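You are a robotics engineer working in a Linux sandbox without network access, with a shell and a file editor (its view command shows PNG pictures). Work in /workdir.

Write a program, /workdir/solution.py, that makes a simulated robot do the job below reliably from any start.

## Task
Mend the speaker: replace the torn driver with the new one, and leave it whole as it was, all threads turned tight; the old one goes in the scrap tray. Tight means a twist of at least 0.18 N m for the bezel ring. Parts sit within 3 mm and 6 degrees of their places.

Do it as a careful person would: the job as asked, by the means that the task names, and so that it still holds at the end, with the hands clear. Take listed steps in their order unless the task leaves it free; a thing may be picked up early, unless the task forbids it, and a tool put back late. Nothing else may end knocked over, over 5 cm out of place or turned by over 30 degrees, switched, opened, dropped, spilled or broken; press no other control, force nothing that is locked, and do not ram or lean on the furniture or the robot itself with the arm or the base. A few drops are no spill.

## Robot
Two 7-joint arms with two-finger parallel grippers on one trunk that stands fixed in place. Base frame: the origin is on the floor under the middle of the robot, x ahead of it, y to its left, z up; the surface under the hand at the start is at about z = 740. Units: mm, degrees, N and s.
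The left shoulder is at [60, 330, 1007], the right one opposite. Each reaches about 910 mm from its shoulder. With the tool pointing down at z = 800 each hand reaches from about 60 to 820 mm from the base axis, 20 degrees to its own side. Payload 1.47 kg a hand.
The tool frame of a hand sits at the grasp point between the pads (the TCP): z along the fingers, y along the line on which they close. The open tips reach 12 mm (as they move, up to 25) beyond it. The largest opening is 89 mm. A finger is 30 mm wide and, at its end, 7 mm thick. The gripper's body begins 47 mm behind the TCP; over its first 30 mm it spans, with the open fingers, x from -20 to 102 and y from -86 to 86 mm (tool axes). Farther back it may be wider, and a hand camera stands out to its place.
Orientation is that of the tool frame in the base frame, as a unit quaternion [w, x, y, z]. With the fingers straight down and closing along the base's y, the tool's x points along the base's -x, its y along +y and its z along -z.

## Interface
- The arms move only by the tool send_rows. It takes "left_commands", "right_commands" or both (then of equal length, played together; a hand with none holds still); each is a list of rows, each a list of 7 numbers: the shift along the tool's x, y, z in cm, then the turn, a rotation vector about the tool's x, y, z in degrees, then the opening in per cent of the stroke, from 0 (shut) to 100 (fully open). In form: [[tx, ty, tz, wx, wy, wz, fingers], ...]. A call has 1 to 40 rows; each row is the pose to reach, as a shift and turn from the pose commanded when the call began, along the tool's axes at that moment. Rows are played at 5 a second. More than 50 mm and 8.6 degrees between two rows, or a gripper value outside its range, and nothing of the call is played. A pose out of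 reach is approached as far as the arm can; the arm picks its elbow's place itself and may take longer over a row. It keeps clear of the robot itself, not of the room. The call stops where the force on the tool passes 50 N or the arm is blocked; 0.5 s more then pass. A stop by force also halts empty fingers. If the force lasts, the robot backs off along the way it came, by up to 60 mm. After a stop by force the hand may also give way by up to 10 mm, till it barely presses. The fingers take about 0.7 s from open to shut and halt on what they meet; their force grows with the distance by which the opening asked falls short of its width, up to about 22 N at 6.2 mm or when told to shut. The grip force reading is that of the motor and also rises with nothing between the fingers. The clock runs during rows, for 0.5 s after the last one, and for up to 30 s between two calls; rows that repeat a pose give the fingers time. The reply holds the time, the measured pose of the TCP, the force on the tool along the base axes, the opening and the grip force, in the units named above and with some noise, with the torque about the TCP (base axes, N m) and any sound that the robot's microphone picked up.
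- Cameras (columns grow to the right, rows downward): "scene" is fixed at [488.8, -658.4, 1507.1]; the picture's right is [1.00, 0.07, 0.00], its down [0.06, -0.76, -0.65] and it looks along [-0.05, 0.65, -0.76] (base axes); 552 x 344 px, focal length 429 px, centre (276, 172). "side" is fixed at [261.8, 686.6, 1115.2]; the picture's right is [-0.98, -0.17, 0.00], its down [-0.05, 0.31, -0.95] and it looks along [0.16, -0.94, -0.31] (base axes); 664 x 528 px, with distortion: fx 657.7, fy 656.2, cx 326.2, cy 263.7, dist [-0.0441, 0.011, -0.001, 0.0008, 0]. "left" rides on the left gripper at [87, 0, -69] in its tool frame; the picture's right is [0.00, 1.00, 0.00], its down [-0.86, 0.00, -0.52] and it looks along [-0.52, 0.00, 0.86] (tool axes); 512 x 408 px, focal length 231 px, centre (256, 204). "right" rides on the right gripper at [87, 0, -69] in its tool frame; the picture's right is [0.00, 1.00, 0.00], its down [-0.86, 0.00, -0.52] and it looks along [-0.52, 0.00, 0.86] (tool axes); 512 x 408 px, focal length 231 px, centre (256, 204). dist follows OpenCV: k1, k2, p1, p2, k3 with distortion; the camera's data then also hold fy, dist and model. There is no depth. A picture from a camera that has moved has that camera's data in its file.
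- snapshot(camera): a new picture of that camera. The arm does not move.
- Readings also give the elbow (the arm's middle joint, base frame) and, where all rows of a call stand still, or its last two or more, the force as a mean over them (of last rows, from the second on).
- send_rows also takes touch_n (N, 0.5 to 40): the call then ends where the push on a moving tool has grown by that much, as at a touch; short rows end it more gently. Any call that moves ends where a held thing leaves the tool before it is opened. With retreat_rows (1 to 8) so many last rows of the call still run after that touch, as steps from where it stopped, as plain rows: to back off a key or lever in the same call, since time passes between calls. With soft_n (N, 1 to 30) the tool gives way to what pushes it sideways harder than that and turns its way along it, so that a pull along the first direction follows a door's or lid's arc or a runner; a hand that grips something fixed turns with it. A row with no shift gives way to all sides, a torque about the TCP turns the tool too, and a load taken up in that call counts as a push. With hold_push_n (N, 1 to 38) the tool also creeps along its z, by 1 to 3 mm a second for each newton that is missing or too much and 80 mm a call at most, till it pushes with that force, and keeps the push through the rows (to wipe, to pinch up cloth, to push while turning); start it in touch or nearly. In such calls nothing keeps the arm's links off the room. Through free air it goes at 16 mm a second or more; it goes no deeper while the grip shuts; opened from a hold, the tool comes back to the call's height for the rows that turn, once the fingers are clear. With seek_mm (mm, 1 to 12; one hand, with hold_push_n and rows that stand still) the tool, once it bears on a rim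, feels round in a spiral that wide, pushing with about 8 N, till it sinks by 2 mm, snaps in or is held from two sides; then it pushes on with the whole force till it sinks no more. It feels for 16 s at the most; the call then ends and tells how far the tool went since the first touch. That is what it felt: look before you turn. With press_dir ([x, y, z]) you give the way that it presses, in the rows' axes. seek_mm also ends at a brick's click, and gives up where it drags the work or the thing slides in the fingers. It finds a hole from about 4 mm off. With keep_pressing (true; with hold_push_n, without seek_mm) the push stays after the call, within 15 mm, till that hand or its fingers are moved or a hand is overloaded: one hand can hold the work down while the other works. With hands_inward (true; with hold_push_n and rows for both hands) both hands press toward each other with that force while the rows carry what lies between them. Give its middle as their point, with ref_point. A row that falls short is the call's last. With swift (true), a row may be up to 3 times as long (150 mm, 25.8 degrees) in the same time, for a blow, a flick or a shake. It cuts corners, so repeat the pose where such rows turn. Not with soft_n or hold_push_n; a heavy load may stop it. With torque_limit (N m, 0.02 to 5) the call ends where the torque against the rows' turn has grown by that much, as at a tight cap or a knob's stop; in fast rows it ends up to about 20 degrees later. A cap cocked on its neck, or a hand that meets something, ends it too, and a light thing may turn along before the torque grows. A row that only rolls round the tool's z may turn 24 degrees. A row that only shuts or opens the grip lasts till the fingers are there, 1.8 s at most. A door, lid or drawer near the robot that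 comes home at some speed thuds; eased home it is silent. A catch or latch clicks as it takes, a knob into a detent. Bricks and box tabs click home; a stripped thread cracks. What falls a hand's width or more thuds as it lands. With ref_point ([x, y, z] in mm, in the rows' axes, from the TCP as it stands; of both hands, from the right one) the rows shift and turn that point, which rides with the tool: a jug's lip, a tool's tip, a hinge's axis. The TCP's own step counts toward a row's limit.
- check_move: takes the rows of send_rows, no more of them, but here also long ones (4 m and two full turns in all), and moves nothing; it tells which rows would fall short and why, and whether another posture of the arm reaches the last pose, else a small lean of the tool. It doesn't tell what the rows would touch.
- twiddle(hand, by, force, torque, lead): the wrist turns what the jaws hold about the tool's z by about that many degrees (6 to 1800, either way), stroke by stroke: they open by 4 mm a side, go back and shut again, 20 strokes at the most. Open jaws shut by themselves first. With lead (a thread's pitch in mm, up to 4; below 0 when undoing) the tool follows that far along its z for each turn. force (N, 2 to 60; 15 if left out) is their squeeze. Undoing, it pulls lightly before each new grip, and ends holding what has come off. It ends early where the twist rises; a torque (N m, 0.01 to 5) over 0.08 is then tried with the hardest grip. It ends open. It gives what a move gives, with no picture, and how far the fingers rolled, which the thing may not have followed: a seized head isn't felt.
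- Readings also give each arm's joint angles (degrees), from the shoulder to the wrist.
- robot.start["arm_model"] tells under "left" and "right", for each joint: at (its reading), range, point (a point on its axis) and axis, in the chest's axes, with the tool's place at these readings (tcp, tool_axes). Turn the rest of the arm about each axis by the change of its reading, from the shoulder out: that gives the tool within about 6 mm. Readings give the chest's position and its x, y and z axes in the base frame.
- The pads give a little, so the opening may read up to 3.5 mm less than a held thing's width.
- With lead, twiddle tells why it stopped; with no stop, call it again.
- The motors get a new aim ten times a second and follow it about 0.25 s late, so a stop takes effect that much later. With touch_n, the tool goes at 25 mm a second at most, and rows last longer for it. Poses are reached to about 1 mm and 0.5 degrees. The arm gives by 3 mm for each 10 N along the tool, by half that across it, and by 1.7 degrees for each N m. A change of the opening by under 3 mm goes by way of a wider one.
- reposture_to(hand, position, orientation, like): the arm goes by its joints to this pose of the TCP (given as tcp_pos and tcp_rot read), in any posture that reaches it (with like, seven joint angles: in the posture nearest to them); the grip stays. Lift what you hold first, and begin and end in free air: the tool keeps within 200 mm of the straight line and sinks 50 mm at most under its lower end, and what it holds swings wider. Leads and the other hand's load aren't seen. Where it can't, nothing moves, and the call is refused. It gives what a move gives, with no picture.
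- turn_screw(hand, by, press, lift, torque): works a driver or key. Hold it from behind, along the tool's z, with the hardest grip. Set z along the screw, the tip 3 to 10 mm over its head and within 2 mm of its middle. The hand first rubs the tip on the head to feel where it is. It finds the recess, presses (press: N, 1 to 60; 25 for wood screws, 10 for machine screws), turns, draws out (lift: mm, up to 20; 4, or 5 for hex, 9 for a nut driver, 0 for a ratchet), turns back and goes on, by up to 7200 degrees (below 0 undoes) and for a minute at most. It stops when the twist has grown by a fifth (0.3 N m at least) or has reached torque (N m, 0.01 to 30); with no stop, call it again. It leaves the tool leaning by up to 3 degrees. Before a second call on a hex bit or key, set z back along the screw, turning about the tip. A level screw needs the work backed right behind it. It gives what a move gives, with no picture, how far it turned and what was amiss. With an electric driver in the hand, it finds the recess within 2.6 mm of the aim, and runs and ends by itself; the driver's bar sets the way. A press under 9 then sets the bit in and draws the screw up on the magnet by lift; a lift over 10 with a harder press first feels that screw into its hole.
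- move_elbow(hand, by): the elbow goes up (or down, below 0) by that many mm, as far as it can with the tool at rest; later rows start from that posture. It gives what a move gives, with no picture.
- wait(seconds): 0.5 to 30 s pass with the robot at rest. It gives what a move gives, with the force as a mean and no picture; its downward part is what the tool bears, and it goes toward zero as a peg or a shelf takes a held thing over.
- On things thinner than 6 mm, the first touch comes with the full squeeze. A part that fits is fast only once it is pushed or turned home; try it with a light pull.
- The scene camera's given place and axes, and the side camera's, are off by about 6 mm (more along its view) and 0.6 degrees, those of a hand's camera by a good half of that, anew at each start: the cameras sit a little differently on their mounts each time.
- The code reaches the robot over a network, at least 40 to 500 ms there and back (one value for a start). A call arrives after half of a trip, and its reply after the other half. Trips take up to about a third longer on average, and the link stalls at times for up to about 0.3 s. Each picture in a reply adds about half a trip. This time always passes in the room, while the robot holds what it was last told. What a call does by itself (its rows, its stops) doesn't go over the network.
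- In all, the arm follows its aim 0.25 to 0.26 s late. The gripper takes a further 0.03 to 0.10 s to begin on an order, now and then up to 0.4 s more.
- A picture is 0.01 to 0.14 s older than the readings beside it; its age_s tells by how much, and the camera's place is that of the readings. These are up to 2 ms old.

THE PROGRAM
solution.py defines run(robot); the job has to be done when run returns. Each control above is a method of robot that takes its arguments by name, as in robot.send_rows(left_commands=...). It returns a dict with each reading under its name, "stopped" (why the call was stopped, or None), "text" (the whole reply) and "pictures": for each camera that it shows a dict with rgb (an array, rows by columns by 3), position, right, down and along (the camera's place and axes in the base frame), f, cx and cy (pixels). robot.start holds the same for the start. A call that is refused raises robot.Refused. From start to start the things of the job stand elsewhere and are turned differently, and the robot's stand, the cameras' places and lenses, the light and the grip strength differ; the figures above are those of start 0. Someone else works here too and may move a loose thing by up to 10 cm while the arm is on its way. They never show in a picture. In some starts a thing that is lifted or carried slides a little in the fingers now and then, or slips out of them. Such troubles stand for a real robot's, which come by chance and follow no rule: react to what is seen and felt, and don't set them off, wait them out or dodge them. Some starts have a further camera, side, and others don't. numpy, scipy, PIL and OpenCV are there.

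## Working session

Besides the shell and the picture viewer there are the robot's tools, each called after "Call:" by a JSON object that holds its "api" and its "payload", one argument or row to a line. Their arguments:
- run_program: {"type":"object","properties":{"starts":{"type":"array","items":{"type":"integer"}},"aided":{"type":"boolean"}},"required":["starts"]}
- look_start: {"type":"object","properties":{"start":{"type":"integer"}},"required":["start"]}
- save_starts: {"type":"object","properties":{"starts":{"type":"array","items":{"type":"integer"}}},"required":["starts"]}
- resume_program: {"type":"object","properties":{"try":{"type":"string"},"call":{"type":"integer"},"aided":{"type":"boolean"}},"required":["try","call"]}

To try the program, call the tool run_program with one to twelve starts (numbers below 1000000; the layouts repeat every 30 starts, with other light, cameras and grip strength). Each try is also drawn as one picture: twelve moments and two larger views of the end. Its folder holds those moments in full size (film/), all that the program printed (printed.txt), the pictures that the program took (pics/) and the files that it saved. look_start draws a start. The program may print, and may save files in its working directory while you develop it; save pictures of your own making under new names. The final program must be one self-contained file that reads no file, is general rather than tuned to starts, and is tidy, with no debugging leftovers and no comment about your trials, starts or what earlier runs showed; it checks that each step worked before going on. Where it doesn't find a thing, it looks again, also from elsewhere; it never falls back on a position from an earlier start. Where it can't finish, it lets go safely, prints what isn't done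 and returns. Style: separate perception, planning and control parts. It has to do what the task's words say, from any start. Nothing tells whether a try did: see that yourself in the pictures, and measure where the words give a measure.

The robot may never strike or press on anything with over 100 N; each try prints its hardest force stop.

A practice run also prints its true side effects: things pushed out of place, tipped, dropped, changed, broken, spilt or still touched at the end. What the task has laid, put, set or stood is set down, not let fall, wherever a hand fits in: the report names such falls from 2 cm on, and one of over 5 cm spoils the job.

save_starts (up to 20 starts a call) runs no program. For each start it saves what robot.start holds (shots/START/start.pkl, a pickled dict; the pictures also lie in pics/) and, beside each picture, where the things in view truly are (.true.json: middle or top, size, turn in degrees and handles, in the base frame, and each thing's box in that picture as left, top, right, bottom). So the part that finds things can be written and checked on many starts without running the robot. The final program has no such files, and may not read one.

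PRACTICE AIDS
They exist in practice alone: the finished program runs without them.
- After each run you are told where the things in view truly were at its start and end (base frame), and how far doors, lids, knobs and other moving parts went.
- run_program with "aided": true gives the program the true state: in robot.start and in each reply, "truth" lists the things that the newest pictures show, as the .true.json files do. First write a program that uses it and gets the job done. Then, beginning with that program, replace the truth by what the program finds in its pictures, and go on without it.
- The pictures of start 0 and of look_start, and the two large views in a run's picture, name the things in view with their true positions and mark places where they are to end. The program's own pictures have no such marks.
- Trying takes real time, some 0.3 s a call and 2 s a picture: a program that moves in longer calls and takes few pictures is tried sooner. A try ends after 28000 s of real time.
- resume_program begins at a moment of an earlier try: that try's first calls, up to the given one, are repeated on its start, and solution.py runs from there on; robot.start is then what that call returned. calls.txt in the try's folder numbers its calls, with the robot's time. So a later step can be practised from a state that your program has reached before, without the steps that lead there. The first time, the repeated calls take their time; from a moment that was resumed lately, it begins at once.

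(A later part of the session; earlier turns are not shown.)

View /workdir/runs/026_start61/film.png

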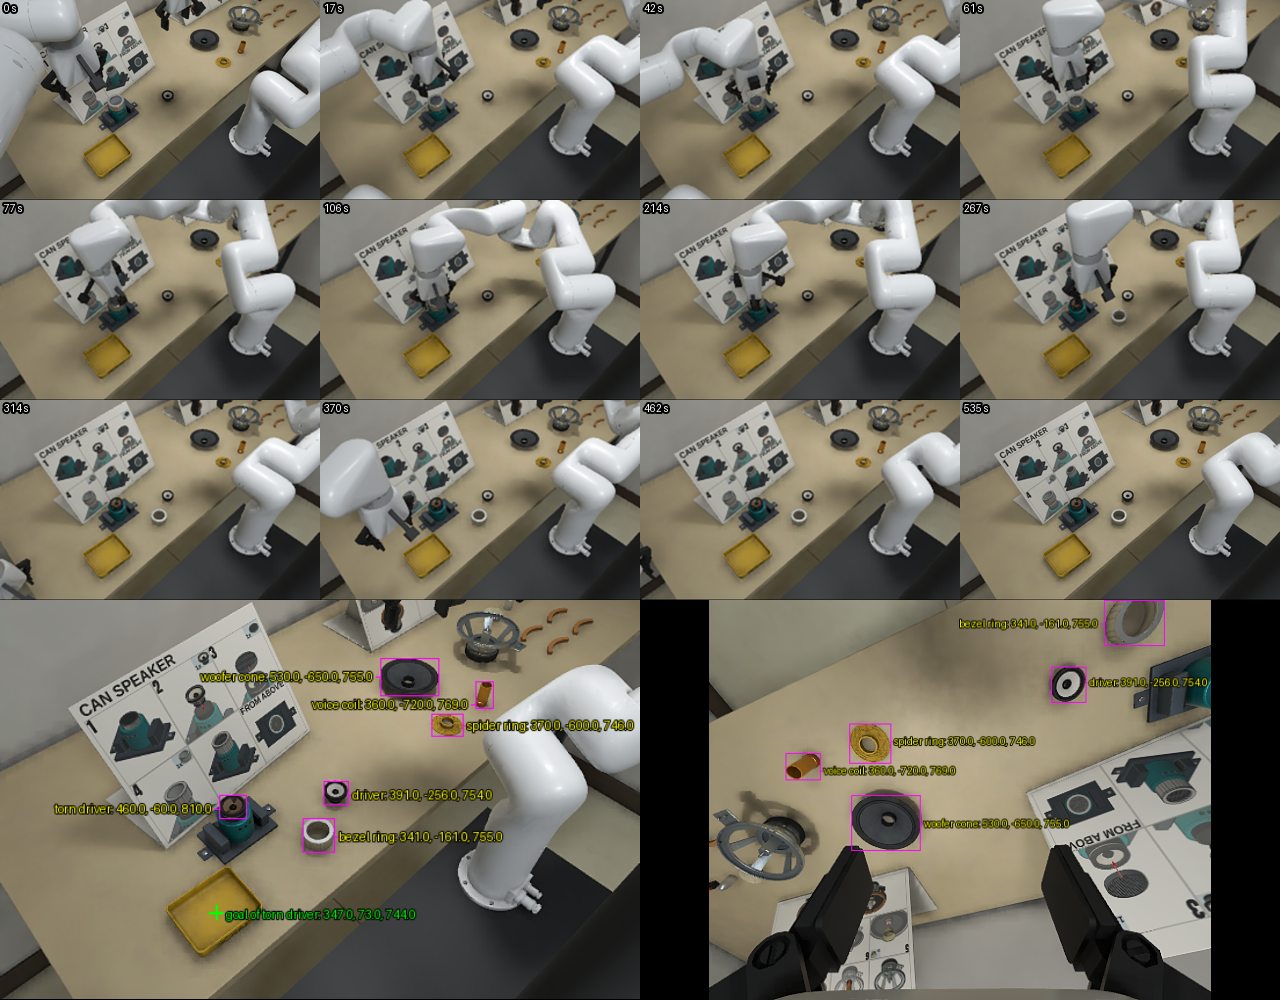

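```bash
cd /workdir && ls runs/026_start61 && ls runs/026_start61/pics | wc -l && head -c 1500 runs/026_start61/calls.txt && sed -n 520,1100p solution.py
```

```text
calls.txt
film
film.png
pics
printed.txt
solution.py
128
1 1.3 s send_rows
2 5.8 s reposture_to
3 6.9 s send_rows
4 10.8 s reposture_to
5 11.5 s check_move
6 16.9 s send_rows
7 17.0 s snapshot
8 17.4 s check_move
9 19.5 s send_rows
10 21.0 s send_rows
11 21.2 s snapshot
12 21.6 s check_move
13 22.7 s send_rows
14 27.6 s send_rows
15 27.8 s snapshot
16 28.1 s check_move
17 30.7 s send_rows
18 31.8 s send_rows
19 32.0 s snapshot
20 32.4 s check_move
21 35.7 s send_rows
22 36.8 s send_rows
23 36.9 s snapshot
24 41.8 s move_elbow
25 42.0 s check_move
26 43.4 s send_rows
27 48.7 s send_rows
28 48.9 s snapshot
29 49.2 s check_move
30 51.4 s send_rows
31 51.6 s snapshot
32 52.0 s check_move
33 55.1 s send_rows
34 55.4 s check_move
35 59.9 s send_rows
36 60.1 s snapshot
37 60.4 s check_move
38 62.5 s send_rows
39 64.0 s send_rows
40 64.2 s snapshot
41 64.6 s check_move
42 65.7 s send_rows
43 70.6 s send_rows
44 70.8 s snapshot
45 71.2 s check_move
46 73.7 s send_rows
47 74.8 s send_rows
48 75.0 s snapshot
49 76.5 s move_elbow
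50 76.7 s check_move
51 80.0 s send_rows
52 81.1 s send_rows
53 81.4 s snapshot
54 84.6 s check_move
55 85.9 s send_rows
56 91.2 s send_rows
57 91.4 s snapshot
58 91.8 s check_move
59 93.9 s send_rows
60 94.1 s snapshot
61 100.1 s check_move
62 102.5 s send_rows
63 102.7 s snapshot
64 104.0 s send_rows
65 106.3 s send_rows
66 153.9 s twiddle
67 155.5 s move_elbow
68 191.7 s twiddle
69 193.1 s move_elbow
70 214.1 s twiddle
71 215.2 s send_rows
72 215.4 s snapshot
73 216.6 s check_move
74 218.3 s send_rows
75 221.7 s se        return guess.nudged(np.concatenate([axes @ scaled[:3], axes @ scaled[3:]]))

    def residuals(change):
        pose = moved(change)
        return np.concatenate([change] + [m.weights * robust(m.misses(pose)) for m in marks])

    change = np.zeros(6)
    for reach in (4.0, 2.5, 1.5):
        marks = [mark_edges(part, view, moved(change), reach) for view in views]
        change = least_squares(residuals, change, method="lm", xtol=1e-3, ftol=1e-3).x
    pose = moved(change)
    return Sighting(pose, edge_support(marks, pose), float(shade_scores(part, views, pose, in_the_open)[0]))


def grid(middle, span, step):
    """Level points within `span` of a middle."""
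    line = np.arange(-span, span + 0.1, step)
    x, y = (a.ravel() for a in np.meshgrid(line, line))
    return np.column_stack([x, y, 0 * x])[np.hypot(x, y) <= span + 0.1] + middle


def level_sheet(middle, line):
    """A square of level points, by rows along y and columns along x."""
    return middle + np.stack(np.broadcast_arrays(line[None], line[:, None], 0.0), -1)


def best_shift(part, views, pose, span, step, in_the_open=False):
    """The pose, moved on the level to where the part's shades match best."""
    shifts = grid(np.zeros(3), span, step)
    return pose.shifted(shifts[shade_scores(part, views, pose, in_the_open, shifts).argmax()])


UPRIGHT_AT_ANY_HEIGHT = np.array([10.0, 10.0, 12.0, 0.3, 0.3, 0.01])


def find_speaker(views, table):
    """The top of the whole speaker: a steel ring over a teal can. The leaflet has
    teal pictures too, but they don't match the shape from every side."""
    sightings = []
    for view in views:
        count, _, sizes, middles = cv2.connectedComponentsWithStats(np.uint8(view.shades["teal"] > 0.5))
        for blob in sorted(range(1, count), key=lambda k: -sizes[k, cv2.CC_STAT_AREA])[:5]:
            guess = Frame.along(at(view.on_level(middles[blob], table + 50), table + SPEAKER_TOP), UP)
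            guess = best_shift(SPEAKER, views, guess, 60, 3)
            sightings.append(fit_pose(SPEAKER, views, guess, UPRIGHT_AT_ANY_HEIGHT))
    best = max(sightings, key=lambda s: s.edges + 3 * s.shades, default=None)
    return best if best and best.shades > 0.62 else None


MOUNT_LEEWAY = np.array([5.0, 5.0, 10.0, 0.4, 0.4, 0.4])


def calibrate(views, top):
    """From views of the speaker's ring all round, solve for the camera's seat on the
    hand and for the ring's top together. Returns (mount, top, edge support)."""
    def state(change):
        for view in views:
            view.remount(change[:6] * MOUNT_LEEWAY)
        return Frame.along(top + 10.0 * change[6:], UP)

    def residuals(change, shape):
        pose = state(change)
        return np.concatenate([change] + [m.weights * shape(m.misses(pose)) for m in marks])

    change, marks = np.zeros(9), []
    for view in views:
        nominal, sight = state(change), unit(top - view.camera.origin)
        guesses = [best_shift(SPEAKER, [view], nominal.shifted(depth * sight), 20, 1.5) for depth in range(-24, 25, 4)]
        alone = max((fit_pose(SPEAKER, [view], guess, UPRIGHT_AT_ANY_HEIGHT) for guess in guesses),
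                    key=lambda sighting: sighting.score)
        if alone.sure:
            marks.append(mark_edges(SPEAKER, view, alone.pose, 1.5))
    change = least_squares(residuals, change, args=(lambda misses: misses,), loss="soft_l1").x
    for reach in (2.5, 1.5):
        pose = state(change)
        marks = [mark_edges(SPEAKER, view, pose, reach) for view in views]
        change = least_squares(residuals, change, args=(robust,), method="lm").x
    pose = state(change)
    return change[:6] * MOUNT_LEEWAY, pose.origin, min(edge_support([m], pose) for m in marks)


def mean_shade(views, name, points, unseen):
    """A shade at points, averaged over the views that show them."""
    values = np.array([view.shade_where_seen(name, points) for view in views])
    counts = np.isfinite(values).sum(0)
    return np.where(counts > 0, np.nansum(values, 0) / np.maximum(counts, 1), unseen)


def find_holder(views, foot):
    """The holder's frame at the speaker's foot, with x along its length."""
    points = np.vstack([rectangle(length - 4, width - 4, height) for length, width, height in HOLDER_BLOCKS[:2]])
    frames = [Frame(foot, turn([0, 0, yaw])) for yaw in range(0, 180, 3)]
    return min(frames, key=lambda frame: mean_shade(views, "plain", frame.to_world(points), 0.5).mean())


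def find_tray(views, table):
    """The tray's frame on the table. Its footprint is what looks yellow both at
    the level of its foot and at the level of its rim."""
    cell, found = 2.5, []
    line = np.arange(-400, 400, cell)
    for view in views:
        middle = view.on_level(view.centre, table)
        points = level_sheet(middle, line)
        at_foot, at_rim = (view.shade_where_seen("yellow", points + z * UP) > 0.5 for z in (2, TRAY_BLOCK[2]))
        yellow = cv2.morphologyEx(np.uint8(at_foot & at_rim), cv2.MORPH_CLOSE, np.ones((5, 5), np.uint8))
        for contour in cv2.findContours(yellow, cv2.RETR_EXTERNAL, cv2.CHAIN_APPROX_SIMPLE)[0]:
            xy, sides, yaw = cv2.minAreaRect(np.float32(line[contour[:, 0]]))
            misfit = abs(max(sides) - 2 * TRAY_BLOCK[0]) + abs(min(sides) - 2 * TRAY_BLOCK[1])
            yaw += 90 if sides[0] < sides[1] else 0
            found.append((misfit, Frame(middle + at(xy, 0), turn([0, 0, yaw]))))
    misfit, tray = min(found, key=lambda pair: pair[0], default=(np.inf, None))
    return tray if misfit < 35 else None


def tray_is_at(view, tray, held):
    """Whether the tray shows where it was last seen, past a part held at the point `held`."""
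    rim = tray.to_world(rectangle(TRAY_BLOCK[0] - 10, TRAY_BLOCK[1] - 10, TRAY_BLOCK[2]))
    eye = view.camera.origin
    rim = rim[[np.linalg.norm(np.cross(unit(point - eye), held - eye)) > 30 for point in rim]]
    plain = view.shade_where_seen("plain", rim)
    return np.isfinite(plain).sum() > 10 and np.nanmean(plain) < 0.12


def find_leaflet(views, foot):
    """The foot line of the leaflet that leans behind the speaker, where bare table
    meets white paper. The frame's x points away under it, its y runs along it."""
    away, along = np.arange(50.0, 340.0, 3.0), np.arange(-450.0, 451.0, 10.0)
    points = np.stack(np.broadcast_arrays(away[:, None], along[None], 0.0), -1)
    best, leaflet = 6.0, None
    for yaw in range(-30, 31, 2):
        frame = Frame(foot, turn([0, 0, yaw]))
        plain, pale = (mean_shade(views, name, frame.to_world(points), np.nan) for name in ("plain", "pale"))
        edge = np.nan_to_num(plain[:-4] * pale[4:] - 0.25)
        support = ndimage.uniform_filter1d(edge, 43, axis=1, mode="constant") * 43
        row, column = np.unravel_index(support.argmax(), support.shape)
        if support.max() > best:
            best, leaflet = support.max(), Frame(frame.to_world(points[row + 2, column]), frame.axes)
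    return leaflet


def is_bare(views, spot, radius):
    """Whether one of the views shows nothing but table round a spot."""
    points = grid(spot, radius, 7.0)
    return any(np.nan_to_num(view.shade_where_seen("plain", points)).mean() > 0.94 for view in views)


AT_REST = np.array([8.0, 8.0, 0.3, 0.3, 0.3, 3.0])
ANY_WAY = np.array([8.0, 8.0, 6.0, 12.0, 12.0, 12.0])
OFFERED = np.array([5.0, 5.0, 3.0, 1.0, 1.0, 1.0])
SLIDING = np.array([5.0, 0.5, 5.0, 0.7, 0.3, 0.7])
SWIVELLING = np.array([5.0, 0.5, 5.0, 0.7, 10.0, 0.7])


def confirm(part, views, pose, in_the_open=False, span=15):
    """The part close to a pose, at that pose's height and tilt, or None."""
    guesses = (pose, best_shift(part, views, pose, span, 1.5, in_the_open))
    best = max((fit_pose(part, views, guess, AT_REST, in_the_open=in_the_open) for guess in guesses),
               key=lambda sighting: sighting.score)
    return best if best.sure else None


def find_in_hand(part, view, expected):
    """A held part, which can slide between the pads and, less readily, swivel; or None."""
    def merit(sighting):
        change = expected.change_to(sighting.pose)
        return sighting.edges + sighting.score - 0.02 * np.linalg.norm(change[:3]) - 0.015 * np.linalg.norm(change[3:])

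    def best_of(leeway, *offsets):
        guesses = [expected.nudged(np.concatenate([axes @ [x, 0, z], axes @ [0, swivel, 0]]))
                   for x, z, swivel in itertools.product(*offsets)]
        return max((fit_pose(part, [view], guess, leeway, axes) for guess in guesses), key=merit)

    axes = view.tool.axes
    best = best_of(SLIDING, (-3, 0, 3), (-3, 0, 3, 6, 9), [0])
    best = max(best, fit_pose(part, [view], best.pose, SWIVELLING, axes), key=lambda sighting: sighting.score)
    if best.edges < 0.62:
        best = max(best, best_of(SWIVELLING, (-8, -4, 0, 4, 8), (-3, 1, 5, 9, 13), (-14, 0, 14)), key=merit)
    return best if best.edges > 0.5 and best.score > 1.15 else None


def mesh_evidence(view, face):
    """Above 0 where a face of the grille is its top, with holes right up to the far rim;
    below 0 where its dark, smooth inner wall shows there; 0 if the view can't tell."""
    x, y, z = face.to_local(view.camera.origin)
    if not 25 < np.degrees(np.arctan2(np.hypot(x, y), z)) < 65:
        return 0.0

    def brightness_times_grain(radii, direction):
        angles = direction + np.radians(np.linspace(-45, 45, 60))
        arcs = np.multiply.outer(radii, np.column_stack([np.cos(angles), np.sin(angles), 0 * angles]))
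        values = view.contrast_at(view.project(face.to_world(arcs)))[..., 0]
        return values.mean() * (values - ndimage.gaussian_filter1d(values, 4, axis=1, mode="nearest")).std() + 1e-6

    far = brightness_times_grain([18.5, 19.2, 19.9], np.arctan2(-y, -x))
    near = brightness_times_grain([12.0, 13.0, 14.0, 15.0], np.arctan2(y, x))
    return float(np.log(far / near) + 1.25)


def which_way_up(part, views, pose):
    """The pose or, if the views show the grille's other side, its opposite. The
    grille's outline is the same either way up."""
    if part is not GRILLE:
        return pose
    other = part.flipped(pose)
    return pose if sum(mesh_evidence(view, pose) - mesh_evidence(view, other) for view in views) >= 0 else other


def ways_to_lie(part, xy, floor, tilts, spacing):
    """The part's poses over xy at each tilt, with headings `spacing` degrees apart."""
    return [part.resting(xy, floor, tilt, heading) for tilt in tilts
            for heading in (range(0, 360, spacing) if 0 < tilt < 180 else [0])]


def find_strays(views, middle, known):
    """Points round `middle`, at its height, where the views show something of a part's
    size that is neither the ground nor a known thing (each given as a cloud of points)."""
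    cell = 4.0
    points = level_sheet(middle, np.arange(-480, 480, cell))
    for_it, against_it = np.zeros((2, *points.shape[:2]))
    for view in views:
        eye, hidden = view.camera.origin, np.zeros(points.shape[:2], np.uint8)
        for cloud in known:
            shadow = eye + (cloud - eye) * (eye[2] - middle[2]) / np.maximum(eye[2] - cloud[:, 2:], 30.0)
            corners = np.rint((np.vstack([cloud, shadow]) - points[0, 0])[:, :2] / cell).astype(np.int32)
            cv2.fillConvexPoly(hidden, cv2.convexHull(corners), 1)
        ground = view.shade_where_seen("ground", points)
        for_it += (ground < 0.5) & (cv2.dilate(hidden, np.ones((3, 3), np.uint8)) == 0)
        against_it += ground >= 0.5
    filled = ndimage.binary_fill_holes(ndimage.binary_closing(for_it > 2 * against_it))
    blobs = cv2.connectedComponentsWithStats(np.uint8(ndimage.binary_opening(filled, np.ones((3, 3)))))
    return [points[0, 0] + at(cell * centre, 0.0) for stats, centre in zip(*blobs[2:])
            if stats[cv2.CC_STAT_AREA] * cell ** 2 > 250 and max(stats[2:4]) * cell < 130]


def make_out(part, views, guesses, in_the_open):
    """The pose that fits several close views best, or None. The many guesses are sifted
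    by their shades first, then by their edges in three rounds."""
    shifts, scored = grid(np.zeros(3), 21, 3.0), []
    for guess in guesses:
        scores = shade_scores(part, views, guess, in_the_open, shifts)
        at_rest = round(guess.tilt) in part.rests
        scored.append((scores.max() + 0.08 * at_rest, guess.shifted(shifts[scores.argmax()])))
    poses = [pose for _, pose in sorted(scored, key=lambda entry: -entry[0])[:24]]
    for kept in (6, 2, 1):
        sightings = sorted((fit_pose(part, views, pose, ANY_WAY, in_the_open=in_the_open) for pose in poses),
                           key=lambda sighting: -sighting.score)
        poses = [sighting.pose for sighting in sightings[:kept]] + [part.flipped(sightings[0].pose)]
    return sightings[0] if sightings[0].sure else None


# =============================================================================
# Planning
# =============================================================================

@dataclass
class Scene:
    """What is known of the table and the things on it."""
    table: float = NOMINAL_TABLE
    holder: Frame = None        # on the table, under the speaker's middle
    tray: Frame = None
    leaflet: Frame = None
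    parts: dict = field(default_factory=dict)       # where each part was last seen or left
    survey: list = field(default_factory=list)      # views of the table from high up

    def seat(self, part):
        return Frame.along(self.holder.origin + SEATS[part] * UP, UP)

    def on_speaker(self, point):
        return apart(point, self.holder.origin) < 40 and point[2] > self.table + 60

    def in_tray(self, point, margin=0.0):
        return self.tray is not None and (np.abs(self.tray.to_local(point)[:2]) < np.add(TRAY_BLOCK[:2], margin)).all()

    def on_holder(self, point, margin=0.0):
        return (np.abs(self.holder.to_local(point)[:2]) < np.add(HOLDER_BLOCKS[0][:2], margin)).all()

    def under_leaflet(self, point):
        if self.leaflet is None:
            return False
        away, along, _ = self.leaflet.to_local(point)
        return away > 0 and abs(along) < LEAFLET_HALF_WIDTH

    def floor(self, point):
        """The point of the table, the tray or the holder's plate under a point."""
        rise = TRAY_FLOOR if self.in_tray(point) else HOLDER_BLOCKS[0][2] if self.on_holder(point) else 0.0
        return at(point, self.table + rise)

    def afloat(self, part, pose):
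        """Whether a part at this pose would hang in the air."""
        middle = part.middle(pose)
        return self.in_the_open(middle) and pose.origin[2] - part.underside(pose.tilt) > self.floor(middle)[2] + 15

    def in_the_open(self, point):
        """Whether the table or the tray shows round a part at this point."""
        return not self.on_holder(point, 15)

    def in_work_area(self, point):
        forward, sideways, _ = point - self.holder.origin
        return -215 < forward < 280 and abs(sideways) < 480 and not self.under_leaflet(point)

    def solids(self, without=None):
        """A cloud of points for each convex thing that stands on the table, but for one part."""
        fixed = [rectangle(*block) for block in HOLDER_BLOCKS]
        fixed += [np.vstack([circle(32, z, 30) for z in (48, 56, 63)]), circle(24, NECK_TOP, 24)]
        clouds = [self.holder.to_world(cloud) for cloud in fixed]
        clouds += [part.outline(pose) for part, pose in self.parts.items() if part is not without]
        if self.leaflet is not None:
            along = np.arange(-LEAFLET_HALF_WIDTH - 15, LEAFLET_HALF_WIDTH + 16, 15)
            face = [(LEAFLET_LEAN * z, y, z) for z in np.arange(0, LEAFLET_HEIGHT + 10, 15) for y in along]
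            clouds.append(self.leaflet.to_world(face))
        return clouds

    def obstacles(self, without=None):
        """Points on everything that a hand could run into, but for one part."""
        rim = [] if self.tray is None else [self.tray.to_world(rectangle(*TRAY_BLOCK))]
        return np.vstack(self.solids(without) + rim)

    def strays(self, views, near):
        """Where the views show things that aren't accounted for, the nearest first."""
        points = find_strays(views, self.holder.origin + 8 * UP, self.solids())
        return sorted(filter(self.in_work_area, points), key=lambda point: apart(point, near))


def clearance(tool, boxes, obstacles):
    """The gap between boxes that ride with the tool and the nearest obstacle; below 0 inside."""
    local = tool.to_local(obstacles)[:, None]
    return float(np.maximum(boxes[:, 0] - local, local - boxes[:, 1]).max(-1).min())


def lowest_corner(tool, boxes):
    return tool.origin[2] + float((boxes * tool.axes[2]).min(1).sum(1).min())


def raised_clear(tool, boxes, obstacles, floor, margin=12.0):
    """The tool's pose, raised till its boxes are over `floor` and clear of all obstacles."""
    tool = tool.raised(max(0.0, floor - lowest_corner(tool, boxes)))
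    for _ in range(100):
        gap = clearance(tool, boxes, obstacles)
        if gap >= margin:
            break
        tool = tool.raised(max(3.0, margin - gap))
    return tool


def route(start, goal, yaws, boxes, obstacles, floor):
    """Poses from over the start to over the goal, turning from the first of the yaws
    to the second, no higher than the floor and the obstacles on the way call for."""
    leans = [rotvec_of(tool_axes(yaw).T @ pose.axes) for yaw, pose in zip(yaws, (start, goal))]
    distance = apart(start.origin, goal.origin)
    count = int(max(distance / 30, (abs(yaws[1] - yaws[0]) + np.linalg.norm(leans[1] - leans[0])) / 15)) + 2
    shares, poses = np.linspace(0, 1, count), []
    for share in shares:
        origin = at(start.origin + share * (goal.origin - start.origin), min(start.origin[2], goal.origin[2]))
        axes = tool_axes(yaws[0] + share * (yaws[1] - yaws[0])) @ turn(leans[0] + share * (leans[1] - leans[0]))
        poses.append(raised_clear(Frame(origin, axes), boxes, obstacles, floor))
    heights = np.array([pose.origin[2] for pose in poses])
    heights = ndimage.maximum_filter1d(heights, 3, mode="nearest")
    heights[[0, -1]] = np.maximum(heights[[0, -1]], [start.origin[2], goal.origin[2]])
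    heights = (heights - distance * np.abs(shares[:, None] - shares)).max(1)
    return [Frame(at(pose.origin, z), pose.axes) for pose, z in zip(poses, heights)]


PITCH_RANGE = (-25.0, 66.0)     # how far the hand can lean close to the table
EASY_YAW = 20.0                 # toward the hand's own side, where its wrist has room both ways


def yaw_choices(outward):
    """Yaws that the wrist can take, each with a cost for leaving the easy one."""
    return [(outward * yaw, abs(yaw - EASY_YAW) / 40) for yaw in range(-10, 261, 15)]


def open_width(part):
    return 2 * part.radius + 15


def grip_pose(part, pose, axes, floor):
    """The tool's pose for holding a part, with the finger tips kept off the floor,
    and how much of their usual reach past the pinch that costs."""
    pinch = pose.to_world([0, 0, part.pinch])
    bite = part.bite if angle_between(-axes[:, 2], pose.axis) < 10 else 9.0
    corner = FINGER_HALF_WIDTH * abs(axes[2, 0]) + (open_width(part) / 2 + 7) * abs(axes[2, 1])
    possible = min(bite, (pinch[2] - floor - 1.2 - corner) / max(-axes[2, 2], 0.1))
    return Frame(pinch + axes[:, 2] * (possible - tip_reach(2 * part.radius)), axes), min(bite, part.bite) - possible


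def grip_orientations(pose, outward):
    """Tool axes for gripping a part, each with a cost. A part that lies on its side is
    best gripped with the hand leaning so that leaning the other way stands it up."""
    if not 40 < pose.tilt < 140:
        lean = turn_onto(UP, pose.axis * np.sign(pose.axis[2]))
        return [(lean @ tool_axes(yaw), cost) for yaw, cost in yaw_choices(outward)]
    options = []
    for way, yaw in ((-1, heading_of(pose.axis)), (1, heading_of(pose.axis) + 180)):
        for pitch in np.linspace(*PITCH_RANGE, 14):
            then = pitch + way * pose.tilt
            rights_it = PITCH_RANGE[0] - 3 <= then <= PITCH_RANGE[1] + 3
            options.append((tool_axes(yaw, pitch), abs(pitch) / 30 + (0 if rights_it else 6)))
    return options


def rank_by_room(options, width, obstacles):
    """Tool poses, given with their costs, ordered by cost and by the room round the hand."""
    boxes = gripper_boxes(width)
    return [tool for tool, _ in sorted(options, key=lambda o: o[1] - 1.5 * min(clearance(o[0], boxes, obstacles), 8.0))]


def plan_grips(scene, part, pose, outward):
    """Tool poses for gripping a part, the best first."""
    floor, options = scene.floor(part.middle(pose))[2], []
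    for axes, cost in grip_orientations(pose, outward):
        tool, lost_bite = grip_pose(part, pose, axes, floor)
        options.append((tool, cost + 3 * max(lost_bite, 0.0)))
    if scene.on_speaker(pose.origin) and pose.tilt < 5:
        return [tool for tool, _ in sorted(options, key=lambda option: option[1])]
    return rank_by_room(options, open_width(part), scene.obstacles(without=part))


def swivel_of(grasp):
    """The pitch of the hand at which a part held this way is upright."""
    return float(np.degrees(np.arctan2(grasp.axis[0], -grasp.axis[2])))


def tool_for(grasp, origin, axes):
    """The tool's pose that puts the top of the held part at `origin`."""
    return Frame(origin - axes @ grasp.origin, axes)


def free_spots(scene, part, near, room):
    """Bare places on the table with room round them, the handiest first."""
    others = scene.obstacles(without=part)
    others = others[others[:, 2] < scene.table + 100]
    ranked = []
    for spot in grid(scene.holder.origin, 320, 20.0):
        forward = spot[0] - scene.holder.origin[0]
        handy = -125 <= forward <= 20 and apart(np.abs(spot), SHOULDER) > TOO_CLOSE + 25
        if handy and apart(spot, scene.holder.origin) > 125 and not scene.in_tray(spot):
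            gap = np.hypot(*(others - spot)[:, :2].T).min()
            if gap > 50:
                ranked.append((apart(spot, near) + 4 * max(room - gap, 0) + max(-forward - 70, 0), spot))
    return (spot for _, spot in sorted(ranked, key=lambda entry: entry[0]) if is_bare(scene.survey, spot, 42))


def plan_set_down(scene, part, grasp, spot, outward):
    """Tool poses that rest the held part on a spot: upright where the hand can lean
    that far, else as it lies in the hand. The best come first."""
    pitch = swivel_of(grasp)
    if not PITCH_RANGE[0] - 6 <= pitch <= PITCH_RANGE[1] + 6:
        tilt = min(part.rests[1:], key=lambda rest: abs(rest - abs(pitch)))
        pitch = np.clip(pitch - np.sign(pitch) * tilt, *PITCH_RANGE)
    options = []
    for yaw, cost in yaw_choices(outward):
        axes = tool_axes(yaw, pitch)
        axis = axes @ grasp.axis
        pose = part.resting(spot[:2], spot[2], angle_between(axis, UP), heading_of(axis))
        options.append((tool_for(grasp, pose.origin, axes), cost))
    return rank_by_room(options, open_width(part), scene.obstacles(without=part))


def plan_hand_over(scene, grasp, outward):
    """The pose in which a hand offers a part sideways over the table, and the tool axes
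    with which the other hand can take it, its fingers crossed with the first one's."""
    place = np.array([scene.holder.origin[0] - 40, 0.0, scene.table + 220])
    facing = tool_axes(-90 * outward, 90)
    offer = tool_for(grasp, place, tool_axes(90 * outward, 90))
    return offer, [facing @ turn([0, 0, roll * outward]) for roll in (-90, 90)]


def lookouts(scene, near):
    """Places to look for a part from: over where it was, then all over the table."""
    middle = scene.holder.origin
    sweep = [middle + [x, y, 0] for x in (-110, 50, 170) for y in (-420, -200, 0, 200, 420)]
    return [near] + sorted(sweep, key=lambda point: apart(point, near))


def poses_to_try(scene, part, point):
    """Ways in which a part may lie or lean at a point."""
    if scene.on_speaker(point):
        below = [SEATS[other] for other, pose in scene.parts.items()
                 if other is not part and scene.on_speaker(pose.origin)]
        lowest = SEATS[part] - part.height
        floors = np.arange(lowest, max(below + [NECK_TOP, lowest]) + 1, 6.0)
        return [pose for floor in floors for pose in
                ways_to_lie(part, point[:2], scene.table + floor, (0.0, 22.0, 180.0), 45)]
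    floors = [scene.floor(point)[2]] + ([scene.table + HOLDER_BLOCKS[2][2]] if scene.on_holder(point, 10) else [])
    leaning = [tilt for tilt in np.linspace(0, 180, 9) if min(abs(tilt - rest) for rest in part.rests) > 5]
    return [pose for floor in floors for tilts, spacing in ((part.rests, 12), (leaning, 24))
            for pose in ways_to_lie(part, point[:2], floor, tilts, spacing)]


def settled(scene, part, pose, within=4.0):
    """A pose that is nearly one of the part's resting poses, made exactly so."""
    middle = part.middle(pose)
    tilt = min(part.rests, key=lambda rest: abs(rest - pose.tilt))
    if scene.on_speaker(pose.origin):
        exact = Frame.along(at(pose.origin, scene.seat(part).origin[2]), UP)
        return exact if pose.tilt < 2 and abs(exact.origin[2] - pose.origin[2]) < 1.2 else pose
    exact = part.resting(middle[:2], scene.floor(middle)[2], tilt, heading_of(pose.axis))
    return exact if abs(tilt - pose.tilt) < within and abs(exact.origin[2] - pose.origin[2]) < within else pose


def identify(scene, part, views, point):
    """The part's pose near a point in close views; None if nothing there fits it, or
    if another part fits better."""
    if not scene.on_speaker(point):
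        point = next((stray for stray in scene.strays(views, point) if apart(stray, point) < 60), point)

    def sighting_of(kind):
        return make_out(kind, views, poses_to_try(scene, kind, point), scene.in_the_open(point))

    def fits_better(other):
        rival = sighting_of(other)
        return (rival is not None and rival.score > sighting.score + 0.1
                and apart(other.middle(rival.pose), part.middle(sighting.pose)) < 20)

    sighting = sighting_of(part)
    if sighting is None or scene.afloat(part, sighting.pose):
        return None
    doubtful = sighting.score < 1.65 and not scene.on_speaker(point)
    if doubtful and any(fits_better(other) for other in PARTS if other is not part):
        return None
    return settled(scene, part, which_way_up(part, views, sighting.pose))


def is_like(tool, other):
    change = tool.change_to(other)
    return np.linalg.norm(change[:3]) < 15 and np.linalg.norm(change[3:]) < 25


def backed_off(tool, distance):
    return tool.shifted(-distance * tool.axis)


def rolled(tool, degrees):
    """The pose, turned anticlockwise about the upright through it."""
    return Frame(tool.origin, turn(degrees * UP) @ tool.axes)


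def at_height(pose, z):
    return Frame(at(pose.origin, z), pose.axes)


# =============================================================================
# Control
# =============================================================================

FAST, CARRYING, CAREFUL, GENTLE = 40.0, 20.0, 5.0, 1.5      # mm a row
ROW_TURN, MAX_ROWS = 8.0, 40
USUAL_JOINTS = [-102.0, 66.0, 132.0, 118.0, -47.0, 111.0, -127.0]    # elbow out, away from the shoulder's dead point


class Hand:
    """One arm with its gripper and its camera."""

    def __init__(self, robot, side):
        self.robot, self.side, self.reading = robot, side, robot.start
        self.outward = 1 if side == "left" else -1
        self.shoulder = SHOULDER * [1, self.outward, 1]
        self.aim = self.pose            # the pose last commanded, as well as it is known
        self.opening = 100.0
        self.mount = np.zeros(6)
        self.warmth = table_warmth(robot.start["pictures"][side]["rgb"])
        self.held, self.grasp = None, None      # the part in the hand, and its pose in the tool frame
        self.grasp_bias = np.zeros(6)           # what the camera gets wrong about that pose
        self.shortfalls = []                    # places that the arm has failed to get to

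    @property
    def pose(self):
        w, x, y, z = self.reading[f"{self.side}_tcp_rot"]
        return Frame(np.array(self.reading[f"{self.side}_tcp_pos"], float),
                     Rotation.from_quat([x, y, z, w]).as_matrix())

    @property
    def width(self):
        return self.reading[f"{self.side}_gripper_width"]

    @property
    def joints(self):
        return self.reading[f"{self.side}_joint angles"]

    @property
    def is_wound_up(self):
```

```bash
cd /workdir && sed -n 66,140p runs/026_start61/calls.txt | tr '\n' ';' ; echo; ls runs/026_start61/pics | tr '\n' ' ' | cut -c1-1500; cat runs/026_start61/printed.txt; ls runs/026_start61/film
```

```text
66 153.9 s twiddle;67 155.5 s move_elbow;68 191.7 s twiddle;69 193.1 s move_elbow;70 214.1 s twiddle;71 215.2 s send_rows;72 215.4 s snapshot;73 216.6 s check_move;74 218.3 s send_rows;75 221.7 s send_rows;76 221.9 s snapshot;77 227.9 s send_rows;78 229.8 s send_rows;79 231.1 s send_rows;80 232.8 s send_rows;81 233.0 s snapshot;82 233.4 s check_move;83 235.1 s send_rows;84 237.2 s send_rows;85 237.4 s snapshot;86 240.3 s wait;87 241.6 s send_rows;88 243.7 s send_rows;89 243.9 s check_move;90 245.1 s send_rows;91 246.3 s send_rows;92 246.5 s snapshot;93 246.9 s check_move;94 250.6 s send_rows;95 250.8 s snapshot;96 251.2 s check_move;97 253.3 s send_rows;98 253.5 s snapshot;99 256.9 s move_elbow;100 257.1 s check_move;101 258.4 s send_rows;102 262.2 s send_rows;103 262.4 s snapshot;104 262.9 s check_move;105 264.2 s send_rows;106 264.3 s snapshot;107 264.8 s check_move;108 267.0 s send_rows;109 267.2 s snapshot;110 267.7 s check_move;111 270.6 s send_rows;112 270.9 s snapshot;113 271.5 s check_move;114 274.0 s send_rows;115 274.2 s snapshot;116 274.7 s check_move;117 277.6 s send_rows;118 277.9 s check_move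;119 281.8 s send_rows;120 282.0 s snapshot;121 282.5 s check_move;122 285.5 s send_rows;123 287.0 s send_rows;124 287.2 s snapshot;125 288.9 s move_elbow;126 289.1 s check_move;127 290.4 s send_rows;128 294.2 s send_rows;129 295.7 s send_rows;130 295.9 s snapshot;131 296.3 s check_move;132 297.6 s send_rows;133 299.7 s send_rows;134 301.2 s send_rows;135 301.4 s snapshot;136 307.0 s move_elbow;137 307.2 s check_move;138 308.5 s send_rows;139 311.8 s send_rows;140 313.3 s send_rows;
000_left.json 000_left.png 000_right.json 000_right.png 000_scene.json 000_scene.png 000_side.json 000_side.png 010_left.json 010_left.png 014_left.json 014_left.png 019_left.json 019_left.png 024_left.json 024_left.png 029_left.json 029_left.png 036_left.json 036_left.png 039_left.json 039_left.png 045_right.json 045_right.png 050_right.json 050_right.png 055_right.json 055_right.png 060_right.json 060_right.png 066_right.json 066_right.png 072_right.json 072_right.png 075_right.json 075_right.png 079_right.json 079_right.png 092_right.json 092_right.png 096_right.json 096_right.png 102_right.json 102_right.png 106_right.json 106_right.png 114_right.json 114_right.png 117_right.json 117_right.png 121_right.json 121_right.png 126_right.json 126_right.png 129_right.json 129_right.png 133_right.json 133_right.png 136_right.json 136_right.png 139_right.json 139_right.png 145_left.json 145_left.png 149_left.json 149_left.png 155_left.json 155_left.png 161_left.json 161_left.png 167_left.json 167_left.png 173_left.json 173_left.png 178_left.json 178_left.png 184_left.json 184_left.png 189_left.json 189_left.png 195_left.json 195_left.png 201_right.json 201_right.png 207_left.json 207_left.png 212_right.json 212_right.png 217_left.json 217_left.png 222_left.json 222_left.png 227_left.json 227_left.png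 232_left.json 232_left.png 240_right.json 240_right.png 245_left.json 245_left.png 249_left.json 249_left.png 254_left.json 254_left.png 260_left.json 260_left.png 268_right.json 268_
Setback: the grille is not where it was.
Stopped: the grille is nowhere to be seen.
Not done: put the torn driver in the scrap tray; fit the new driver; put the grille back; screw the bezel ring on tight.
00_0s.png
01_17s.png
02_42s.png
03_61s.png
04_77s.png
05_106s.png
06_214s.png
07_267s.png
08_314s.png
09_370s.png
10_462s.png
11_535s.png
```

```bash
cd /workdir && sed -n 1100,1500p solution.py
```

```text
    def is_wound_up(self):
        """Whether the upper arm has swung past its dead point over the shoulder."""
        return self.joints[1] < 5

    @property
    def yaw(self):
        """The tool's yaw, with the full turns that the wrist's last joint tells."""
        yaw = yaw_of(self.pose.axes)
        by_joint = self.outward * (self.joints[6] + 120)
        return yaw + 360 * round((by_joint - yaw) / 360)

    @property
    def part_pose(self):
        return self.pose @ self.grasp

    def yaw_for(self, tool):
        """A pose's yaw within the wrist's range."""
        return self.outward * ((self.outward * yaw_of(tool.axes) + 60) % 360 - 60)

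    def easy_axes(self, more_yaw=0.0, pitch=0.0):
        return tool_axes(self.outward * (EASY_YAW + more_yaw), pitch)

    def boxes(self):
        """Boxes round the gripper and what it holds."""
        if self.held is None:
            return gripper_boxes(max(self.width, self.opening / 100 * STROKE))
        outline = self.held.outline(self.grasp)
        return np.vstack([gripper_boxes(self.width), [[outline.min(0), outline.max(0)]]])

    def grips(self, part):
        return abs(self.width - 2 * part.radius) < 4.0

    def view(self, picture):
        return View(picture, self.pose, self.width, self.mount, self.warmth)

    def look(self):
        return self.view(self.robot.snapshot(camera=self.side)["pictures"][self.side])

    def call(self, control, **arguments):
        """Use a control that moves this hand; returns why it stopped early, if it did."""
        try:
            self.reading = getattr(self.robot, control)(**arguments)
        except self.robot.Refused as refusal:
            raise Setback(f"{control} was refused: {refusal}") from refusal
        return self.reading["stopped"] or ""

    def wait(self, seconds):
        self.call("wait", seconds=seconds)
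        self.aim = self.pose

    def commands(self, poses):
        """Rows for these poses. Their turns run on smoothly past half a turn."""
        rows, turned = [], np.zeros(3)
        for pose in poses:
            step = self.aim.inverse() @ pose
            short_way = rotvec_of(step.axes)
            long_way = short_way - 360 * unit(short_way)
            turned = short_way if (short_way - long_way) @ (2 * turned - short_way - long_way) >= 0 else long_way
            rows.append([*(step.origin / 10).tolist(), *turned.tolist(), float(self.opening)])
        return {f"{self.side}_commands": rows}

    def reaches(self, poses):
        poses = poses[:-1][::len(poses) // (MAX_ROWS - 1) + 1] + poses[-1:]
        return f"{self.side} hand would fall short" not in self.robot.check_move(**self.commands(poses))

    def steps(self, goals, step=FAST):
        """Poses a row apart, in straight lines through the goals."""
        poses = [self.aim]
        for goal in goals:
            start, change = poses[-1], poses[-1].change_to(goal)
            count = int(max(np.linalg.norm(change[:3]) / step, np.linalg.norm(change[3:]) / ROW_TURN)) + 1
            poses += [start.nudged(change * k / count) for k in range(1, count + 1)]
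        return poses[1:]

    def play(self, poses, touch=None):
        """Send the poses as rows, in as few calls as may be. Returns why they stopped early, if they did."""
        stop = ""
        while poses and not stop:
            turned = [np.linalg.norm(self.aim.change_to(pose)[3:]) > 165 for pose in poses[:MAX_ROWS]]
            count = turned.index(True) if any(turned) else len(turned)
            stop = self.call("send_rows", **self.commands(poses[:count]), **({"touch_n": touch} if touch else {}))
            self.aim, poses = self.pose if stop else poses[count - 1], poses[count:]
            if self.held and (not self.grips(self.held) or "left the tool" in stop):
                raise Setback(f"the {self.held.name} slipped out of the fingers")
        return stop

    def move(self, *goals, step=FAST, touch=None):
        """Go through the poses in straight lines, and back if the arm falls short.
        Returns whether a touch ended the move."""
        start = self.aim
        stop = self.play(self.steps(goals, step) + [goals[-1]], touch)
        if stop and not (touch and "as much as was asked" in stop):
            raise Setback(f"the {self.side} arm stopped: {stop}")
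        miss = self.aim.change_to(self.pose)
        if np.linalg.norm(miss[:3]) > 8 or np.linalg.norm(miss[3:]) > 4:
            self.shortfalls.append(goals[-1].origin)
            self.aim = self.pose
            self.play(self.steps([*goals[-2::-1], start], min(step, CARRYING)))
            self.aim = self.pose
            raise Shortfall(f"the {self.side} arm fell short")
        self.aim = self.aim.nudged(0.4 * miss)      # the rest of a small miss is the joints' stick and slip
        return bool(stop)

    def move_exactly(self, goal, step=CAREFUL):
        for _ in range(3):
            self.move(goal, step=step)
            if apart(self.pose.origin, goal.origin) < 0.5:
                break

    def set_width(self, width):
        self.opening = min(100.0, 100 * width / STROKE)
        self.move(self.aim)

    def reposture(self, tool):
        """Go to a pose high over the table in the arm's usual posture."""
        x, y, z, w = Rotation.from_matrix(tool.axes).as_quat().tolist()
        self.call("reposture_to", hand=self.side, position=tool.origin.tolist(), orientation=[w, x, y, z],
                  like=USUAL_JOINTS)
        self.aim = self.pose

    def level_elbow(self, lowest=30.0, highest=215.0):
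        """Keep the elbow out at its side; left alone, it creeps up and over the shoulder."""
        height = self.reading[f"{self.side}_elbow"][2] - self.shoulder[2]
        if not lowest < height < highest and not self.is_wound_up:
            self.call("move_elbow", hand=self.side, by=(lowest + 2 * highest) / 3 - height)
            self.aim = self.pose

    def twiddle(self, **arguments):
        self.level_elbow(highest=130.0)
        stop = self.call("twiddle", hand=self.side, **arguments)
        self.aim, self.opening = self.pose, min(100.0, 100 * self.width / STROKE)
        return stop


LOOK_DISTANCE = 38.0        # behind a grip, where the camera has the part in clear sight
EMPTY_HEIGHT, CARRY_HEIGHT = 110.0, 36.0    # of the lowest point of a hand on its way, over the table


class Handler:
    """Finds, picks up, carries and sets down parts, with one hand at a time."""

    def __init__(self, robot, scene):
        self.scene = scene
        self.hands = [Hand(robot, "left"), Hand(robot, "right")]
        self.hand = None            # the one at work; the other is parked
        self.missing = {}           # for each part whose place isn't known, where to look first
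        self.in_vain = []           # tool poses tried since a part was last taken or let go

    # ----- getting about

    def parking_pose(self, hand):
        return Frame(np.array([390.0, 430.0 * hand.outward, self.scene.table + 340]), hand.easy_axes())

    def unwind(self, hand):
        """Rise as high as the arm will, and go to the parking place in its usual posture.
        If it finds no way there, it tries from other places."""
        others = [(x, y * hand.outward) for x, y in ((440, 170), (500, 280), (380, 240))]
        for place in [hand.pose.origin] + others:
            hand.play(hand.steps([Frame(at(place, self.scene.table + 360), hand.pose.axes)]))
            hand.aim = hand.pose
            with contextlib.suppress(Setback):
                hand.reposture(self.parking_pose(hand))
                return
        hand.move(self.parking_pose(hand))

    def park(self):
        hand = self.hand
        if hand is not None:
            if hand.is_wound_up or not self.in_reach(self.parking_pose(hand)):
                self.unwind(hand)
            else:
                self.travel(self.parking_pose(hand))
            self.hand = None

    def use(self, hand):
        """Make an empty hand the one at work."""
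        if hand is not self.hand or hand.is_wound_up:
            self.park()
            self.hand = hand

    def hands_for(self, *points):
        """Both hands, the one first that reaches the points with more ease."""
        def effort(hand):
            reaches = [apart(hand.shoulder, point) for point in points]
            room = min(reach + 0.3 * (point[2] - self.scene.table) for reach, point in zip(reaches, points))
            failures = sum(apart(point, place) < 70 for point in points for place in hand.shortfalls)
            return max(reaches) + 20 * max(TOO_CLOSE - room, 0) + 400 * failures - 110 * (hand is self.hand)

        return sorted(self.hands, key=effort)

    def path_to(self, goal):
        hand = self.hand
        floor = self.scene.table + (CARRY_HEIGHT if hand.held else EMPTY_HEIGHT)
        return route(hand.pose, goal, (hand.yaw, hand.yaw_for(goal)), hand.boxes(), self.scene.obstacles(), floor)

    def go_over(self, goal):
        """Rise, and go across to over the goal."""
        path, hand = self.path_to(goal), self.hand
        if path[0].origin[2] > hand.pose.origin[2] + 2:
            hand.move(path[0], step=10.0 if hand.held else FAST)
        hand.move(*path[1:], step=CARRYING if hand.held else FAST)

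    def travel(self, goal):
        self.go_over(goal)
        if self.hand.pose.origin[2] > goal.origin[2] + 2:
            self.hand.move(goal, step=CARRYING)

    def in_reach(self, *tools):
        """Whether the hand can travel to the first pose and go on through the others."""
        self.hand.level_elbow()
        return self.hand.reaches(self.path_to(tools[0]) + list(tools))

    def choose(self, tools, approach=0.0):
        """The first of the tool poses that is in reach from so far behind it, and
        unlike those tried in vain."""
        fresh = [tool for tool in tools if not any(is_like(tool, other) for other in self.in_vain)]
        for tool in fresh[:8]:
            if self.in_reach(backed_off(tool, approach), tool):
                self.in_vain.append(tool)
                return tool
        return None

    def look_from(self, tool):
        """A view from this pose, or from as close over it as is safe; None if out of reach."""
        self.hand.opening = 100.0
        tool = raised_clear(tool, self.hand.boxes(), self.scene.obstacles(), self.scene.table + 65, margin=20)
        with contextlib.suppress(Shortfall):
            if self.in_reach(tool):
                self.travel(tool)
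                return self.hand.look()
        return None

    def views_from(self, tools):
        return [view for view in map(self.look_from, tools) if view is not None]

    def look_down_on(self, point):
        """A view from high over a point, or from as near that as is easy for an arm."""
        place = np.array([max(point[0], 300.0), point[1], self.scene.table + 225])
        self.use(self.hands_for(place)[0])
        return self.look_from(Frame(place, tool_axes(10 * self.hand.outward)))

    # ----- finding

    def lose(self, part, near):
        self.scene.parts.pop(part, None)
        self.missing[part] = near

    def locate(self, part):
        if part not in self.scene.parts:
            self.scene.parts[part] = self.search(part, self.missing[part])
        return self.scene.parts[part]

    def search(self, part, near):
        """Look for a part on the speaker if it was lost there, then for strays from high up."""
        scene, tried = self.scene, []
        if apart(near, scene.holder.origin) < 110 and (found := self.inspect(part, scene.seat(part).origin)):
            return found
        for lookout in lookouts(scene, near):
            view = self.look_down_on(lookout)
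            for point in scene.strays([view], near)[:3] if view else []:
                if sum(apart(point, other) < 35 for other in tried) < 2:
                    tried.append(point)
                    if found := self.inspect(part, point):
                        return found
        if found := self.inspect(part, scene.seat(part).origin):
            return found
        raise Trouble(f"the {part.name} is nowhere to be seen")

    def inspect(self, part, point):
        """Look at a point closely from three sides. Returns the part's pose, if it is there."""
        for hand in self.hands_for(point):
            self.use(hand)
            sides = (hand.easy_axes(*angles) for angles in ((0, 0), (70, 25), (70, -10)))
            views = self.views_from(Frame(point + 60 * UP, axes) for axes in sides)
            if len(views) > 1:
                return identify(self.scene, part, views, point)
        return None

    def see(self, part, pose):
        """Check with one picture that a part is at about this pose, and note its exact one."""
        sighting = confirm(part, [self.hand.look()], pose, self.scene.in_the_open(pose.origin))
        if sighting is None:
            self.lose(part, pose.origin)
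            raise Setback(f"the {part.name} is not where it was")
        self.scene.parts[part] = sighting.pose
        return sighting.pose

    def check_grasp(self):
        """See how the held part sits between the pads now."""
        hand = self.hand
        sighting = find_in_hand(hand.held, hand.look(), hand.part_pose)
        if sighting is not None:
            hand.grasp = (hand.pose.inverse() @ sighting.pose).nudged(hand.grasp_bias)
        return sighting is not None

    # ----- picking up

    def reach_for(self, part, *then):
        """Bring a hand's open fingers round a part; `then` are the places it goes to next."""
        pose = self.locate(part)
        for hand in self.hands_for(pose.origin, *then):
            self.use(hand)
            hand.opening = 100 * open_width(part) / STROKE
            grip = self.choose(plan_grips(self.scene, part, pose, hand.outward), LOOK_DISTANCE)
            if grip is not None:
                break
        else:
            raise Trouble(f"the {part.name} is out of reach")
        self.travel(backed_off(grip, LOOK_DISTANCE))
        pose = self.see(part, pose)
        grip, _ = grip_pose(part, pose, grip.axes, self.scene.floor(part.middle(pose))[2])
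        hand.move(backed_off(grip, LOOK_DISTANCE - 5), step=CARRYING)
        if hand.move(grip, step=CAREFUL, touch=6.0):
            self.lose(part, pose.origin)
            raise Setback(f"the fingers met something beside the {part.name}")
        return pose

    def take(self, part):
        """Shut the fingers on a part, and check by width and by sight that they have it.
        While it still rests at a known height, the camera's bias can be told as well."""
        hand, pose = self.hand, self.scene.parts[part]
        hand.set_width(0)
        self.lose(part, pose.origin)
        if not hand.grips(part):
            raise Setback(f"the fingers missed the {part.name}")
        view, to_tool = hand.look(), hand.pose.inverse()
        pose = pose.shifted(-hand.pose.to_local(pose.origin)[1] * hand.pose.axes[:, 1])
        free, rested = find_in_hand(part, view, pose), confirm(part, [view], pose, span=3)
        if free is None:
            raise Setback(f"the {part.name} does not sit in the fingers as it should")
        bias = (to_tool @ free.pose).change_to(to_tool @ (rested or free).pose)
        hand.grasp_bias = bias if np.abs(bias).max() < 2.5 else np.zeros(6)
        hand.held, hand.grasp = part, (to_tool @ free.pose).nudged(hand.grasp_bias)
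        self.in_vain.clear()

    def turn_over(self):
        """Pass a part that is held upside down to the other hand, which takes it by its top."""
        giver, part = self.hand, self.hand.held
        taker, = (hand for hand in self.hands if hand is not giver)
        offer, ways_to_take = plan_hand_over(self.scene, giver.grasp, giver.outward)
        self.go_over(offer)
        giver.move(offer, step=CARRYING)
        try:
            self.take_from(giver, taker, ways_to_take)
        finally:
            empty = giver if taker.held else taker
            empty.set_width(open_width(part))
            empty.move(backed_off(empty.aim, 100), self.parking_pose(empty))
        taker.move(Frame(taker.aim.origin, taker.easy_axes()), step=CARRYING)
        self.check_grasp()

    def take_from(self, giver, taker, ways_to_take):
        part, pose = giver.held, giver.part_pose
        grips = [grip_pose(part, pose, axes, self.scene.table)[0] for axes in ways_to_take]
        grip = next((grip for grip in grips if taker.reaches(taker.steps([backed_off(grip, 130), grip]))), grips[0])
        taker.opening = 100 * open_width(part) / STROKE
        taker.move(backed_off(grip, 130), backed_off(grip, LOOK_DISTANCE), step=CARRYING)
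        sighting = fit_pose(part, [taker.look()], pose, OFFERED, grip.axes)
        pose = sighting.pose if sighting.sure else pose
        touched = taker.move(grip_pose(part, pose, grip.axes, self.scene.table)[0], step=CAREFUL, touch=6.0)
        taker.set_width(0)
        if touched or not taker.grips(part):
            raise Setback(f"the {taker.side} hand missed the {part.name}")
        taker.held, taker.grasp, taker.grasp_bias = part, taker.pose.inverse() @ pose, np.zeros(6)
        giver.held, self.hand = None, taker

    # ----- setting down

    def lower(self, tool, beyond=4.0):
        """Feel the way down to where the held part should come to rest at this tool pose,
        and so far beyond. Returns how much higher than that the hand stopped."""
        hand = self.hand
        if hand.pose.origin[2] < tool.origin[2] + 8 or not hand.move(tool.raised(5), step=CAREFUL, touch=3.0):
            hand.move(tool.raised(-beyond), step=GENTLE, touch=2.5)
        return hand.pose.origin[2] - tool.origin[2]

    def let_go(self, pose):
        """Open the fingers from a part that rests at about this pose, back off and look at it."""
        hand, part = self.hand, self.hand.held
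        hand.held, self.scene.parts[part] = None, pose
        self.in_vain.clear()
        hand.set_width(open_width(part))
        hand.move(backed_off(hand.aim, LOOK_DISTANCE), step=10.0)
        return self.see(part, pose)

    def set_down(self, spot, check_place=lambda hand: None):
        """Rest the held part on level ground. Returns False if the place won't do."""
        hand, part = self.hand, self.hand.held
        tool = self.choose(plan_set_down(self.scene, part, hand.grasp, spot, hand.outward))
        if tool is None:
            return False
        self.go_over(tool)
        check_place(hand)
        grasp_known = self.check_grasp()
        pose = hand.part_pose
        pose = part.resting(spot[:2], spot[2], pose.tilt, heading_of(pose.axis))
        tool = tool_for(hand.grasp, pose.origin, tool.axes)
        height = self.lower(tool, max(4.0, lowest_corner(tool, finger_boxes(hand.width)) - spot[2]))
        if height > 4 and grasp_known and self.check_grasp() and hand.part_pose.origin[2] > pose.origin[2] + 4:
            return False
        self.let_go(settled(self.scene, part, pose, within=15))
```

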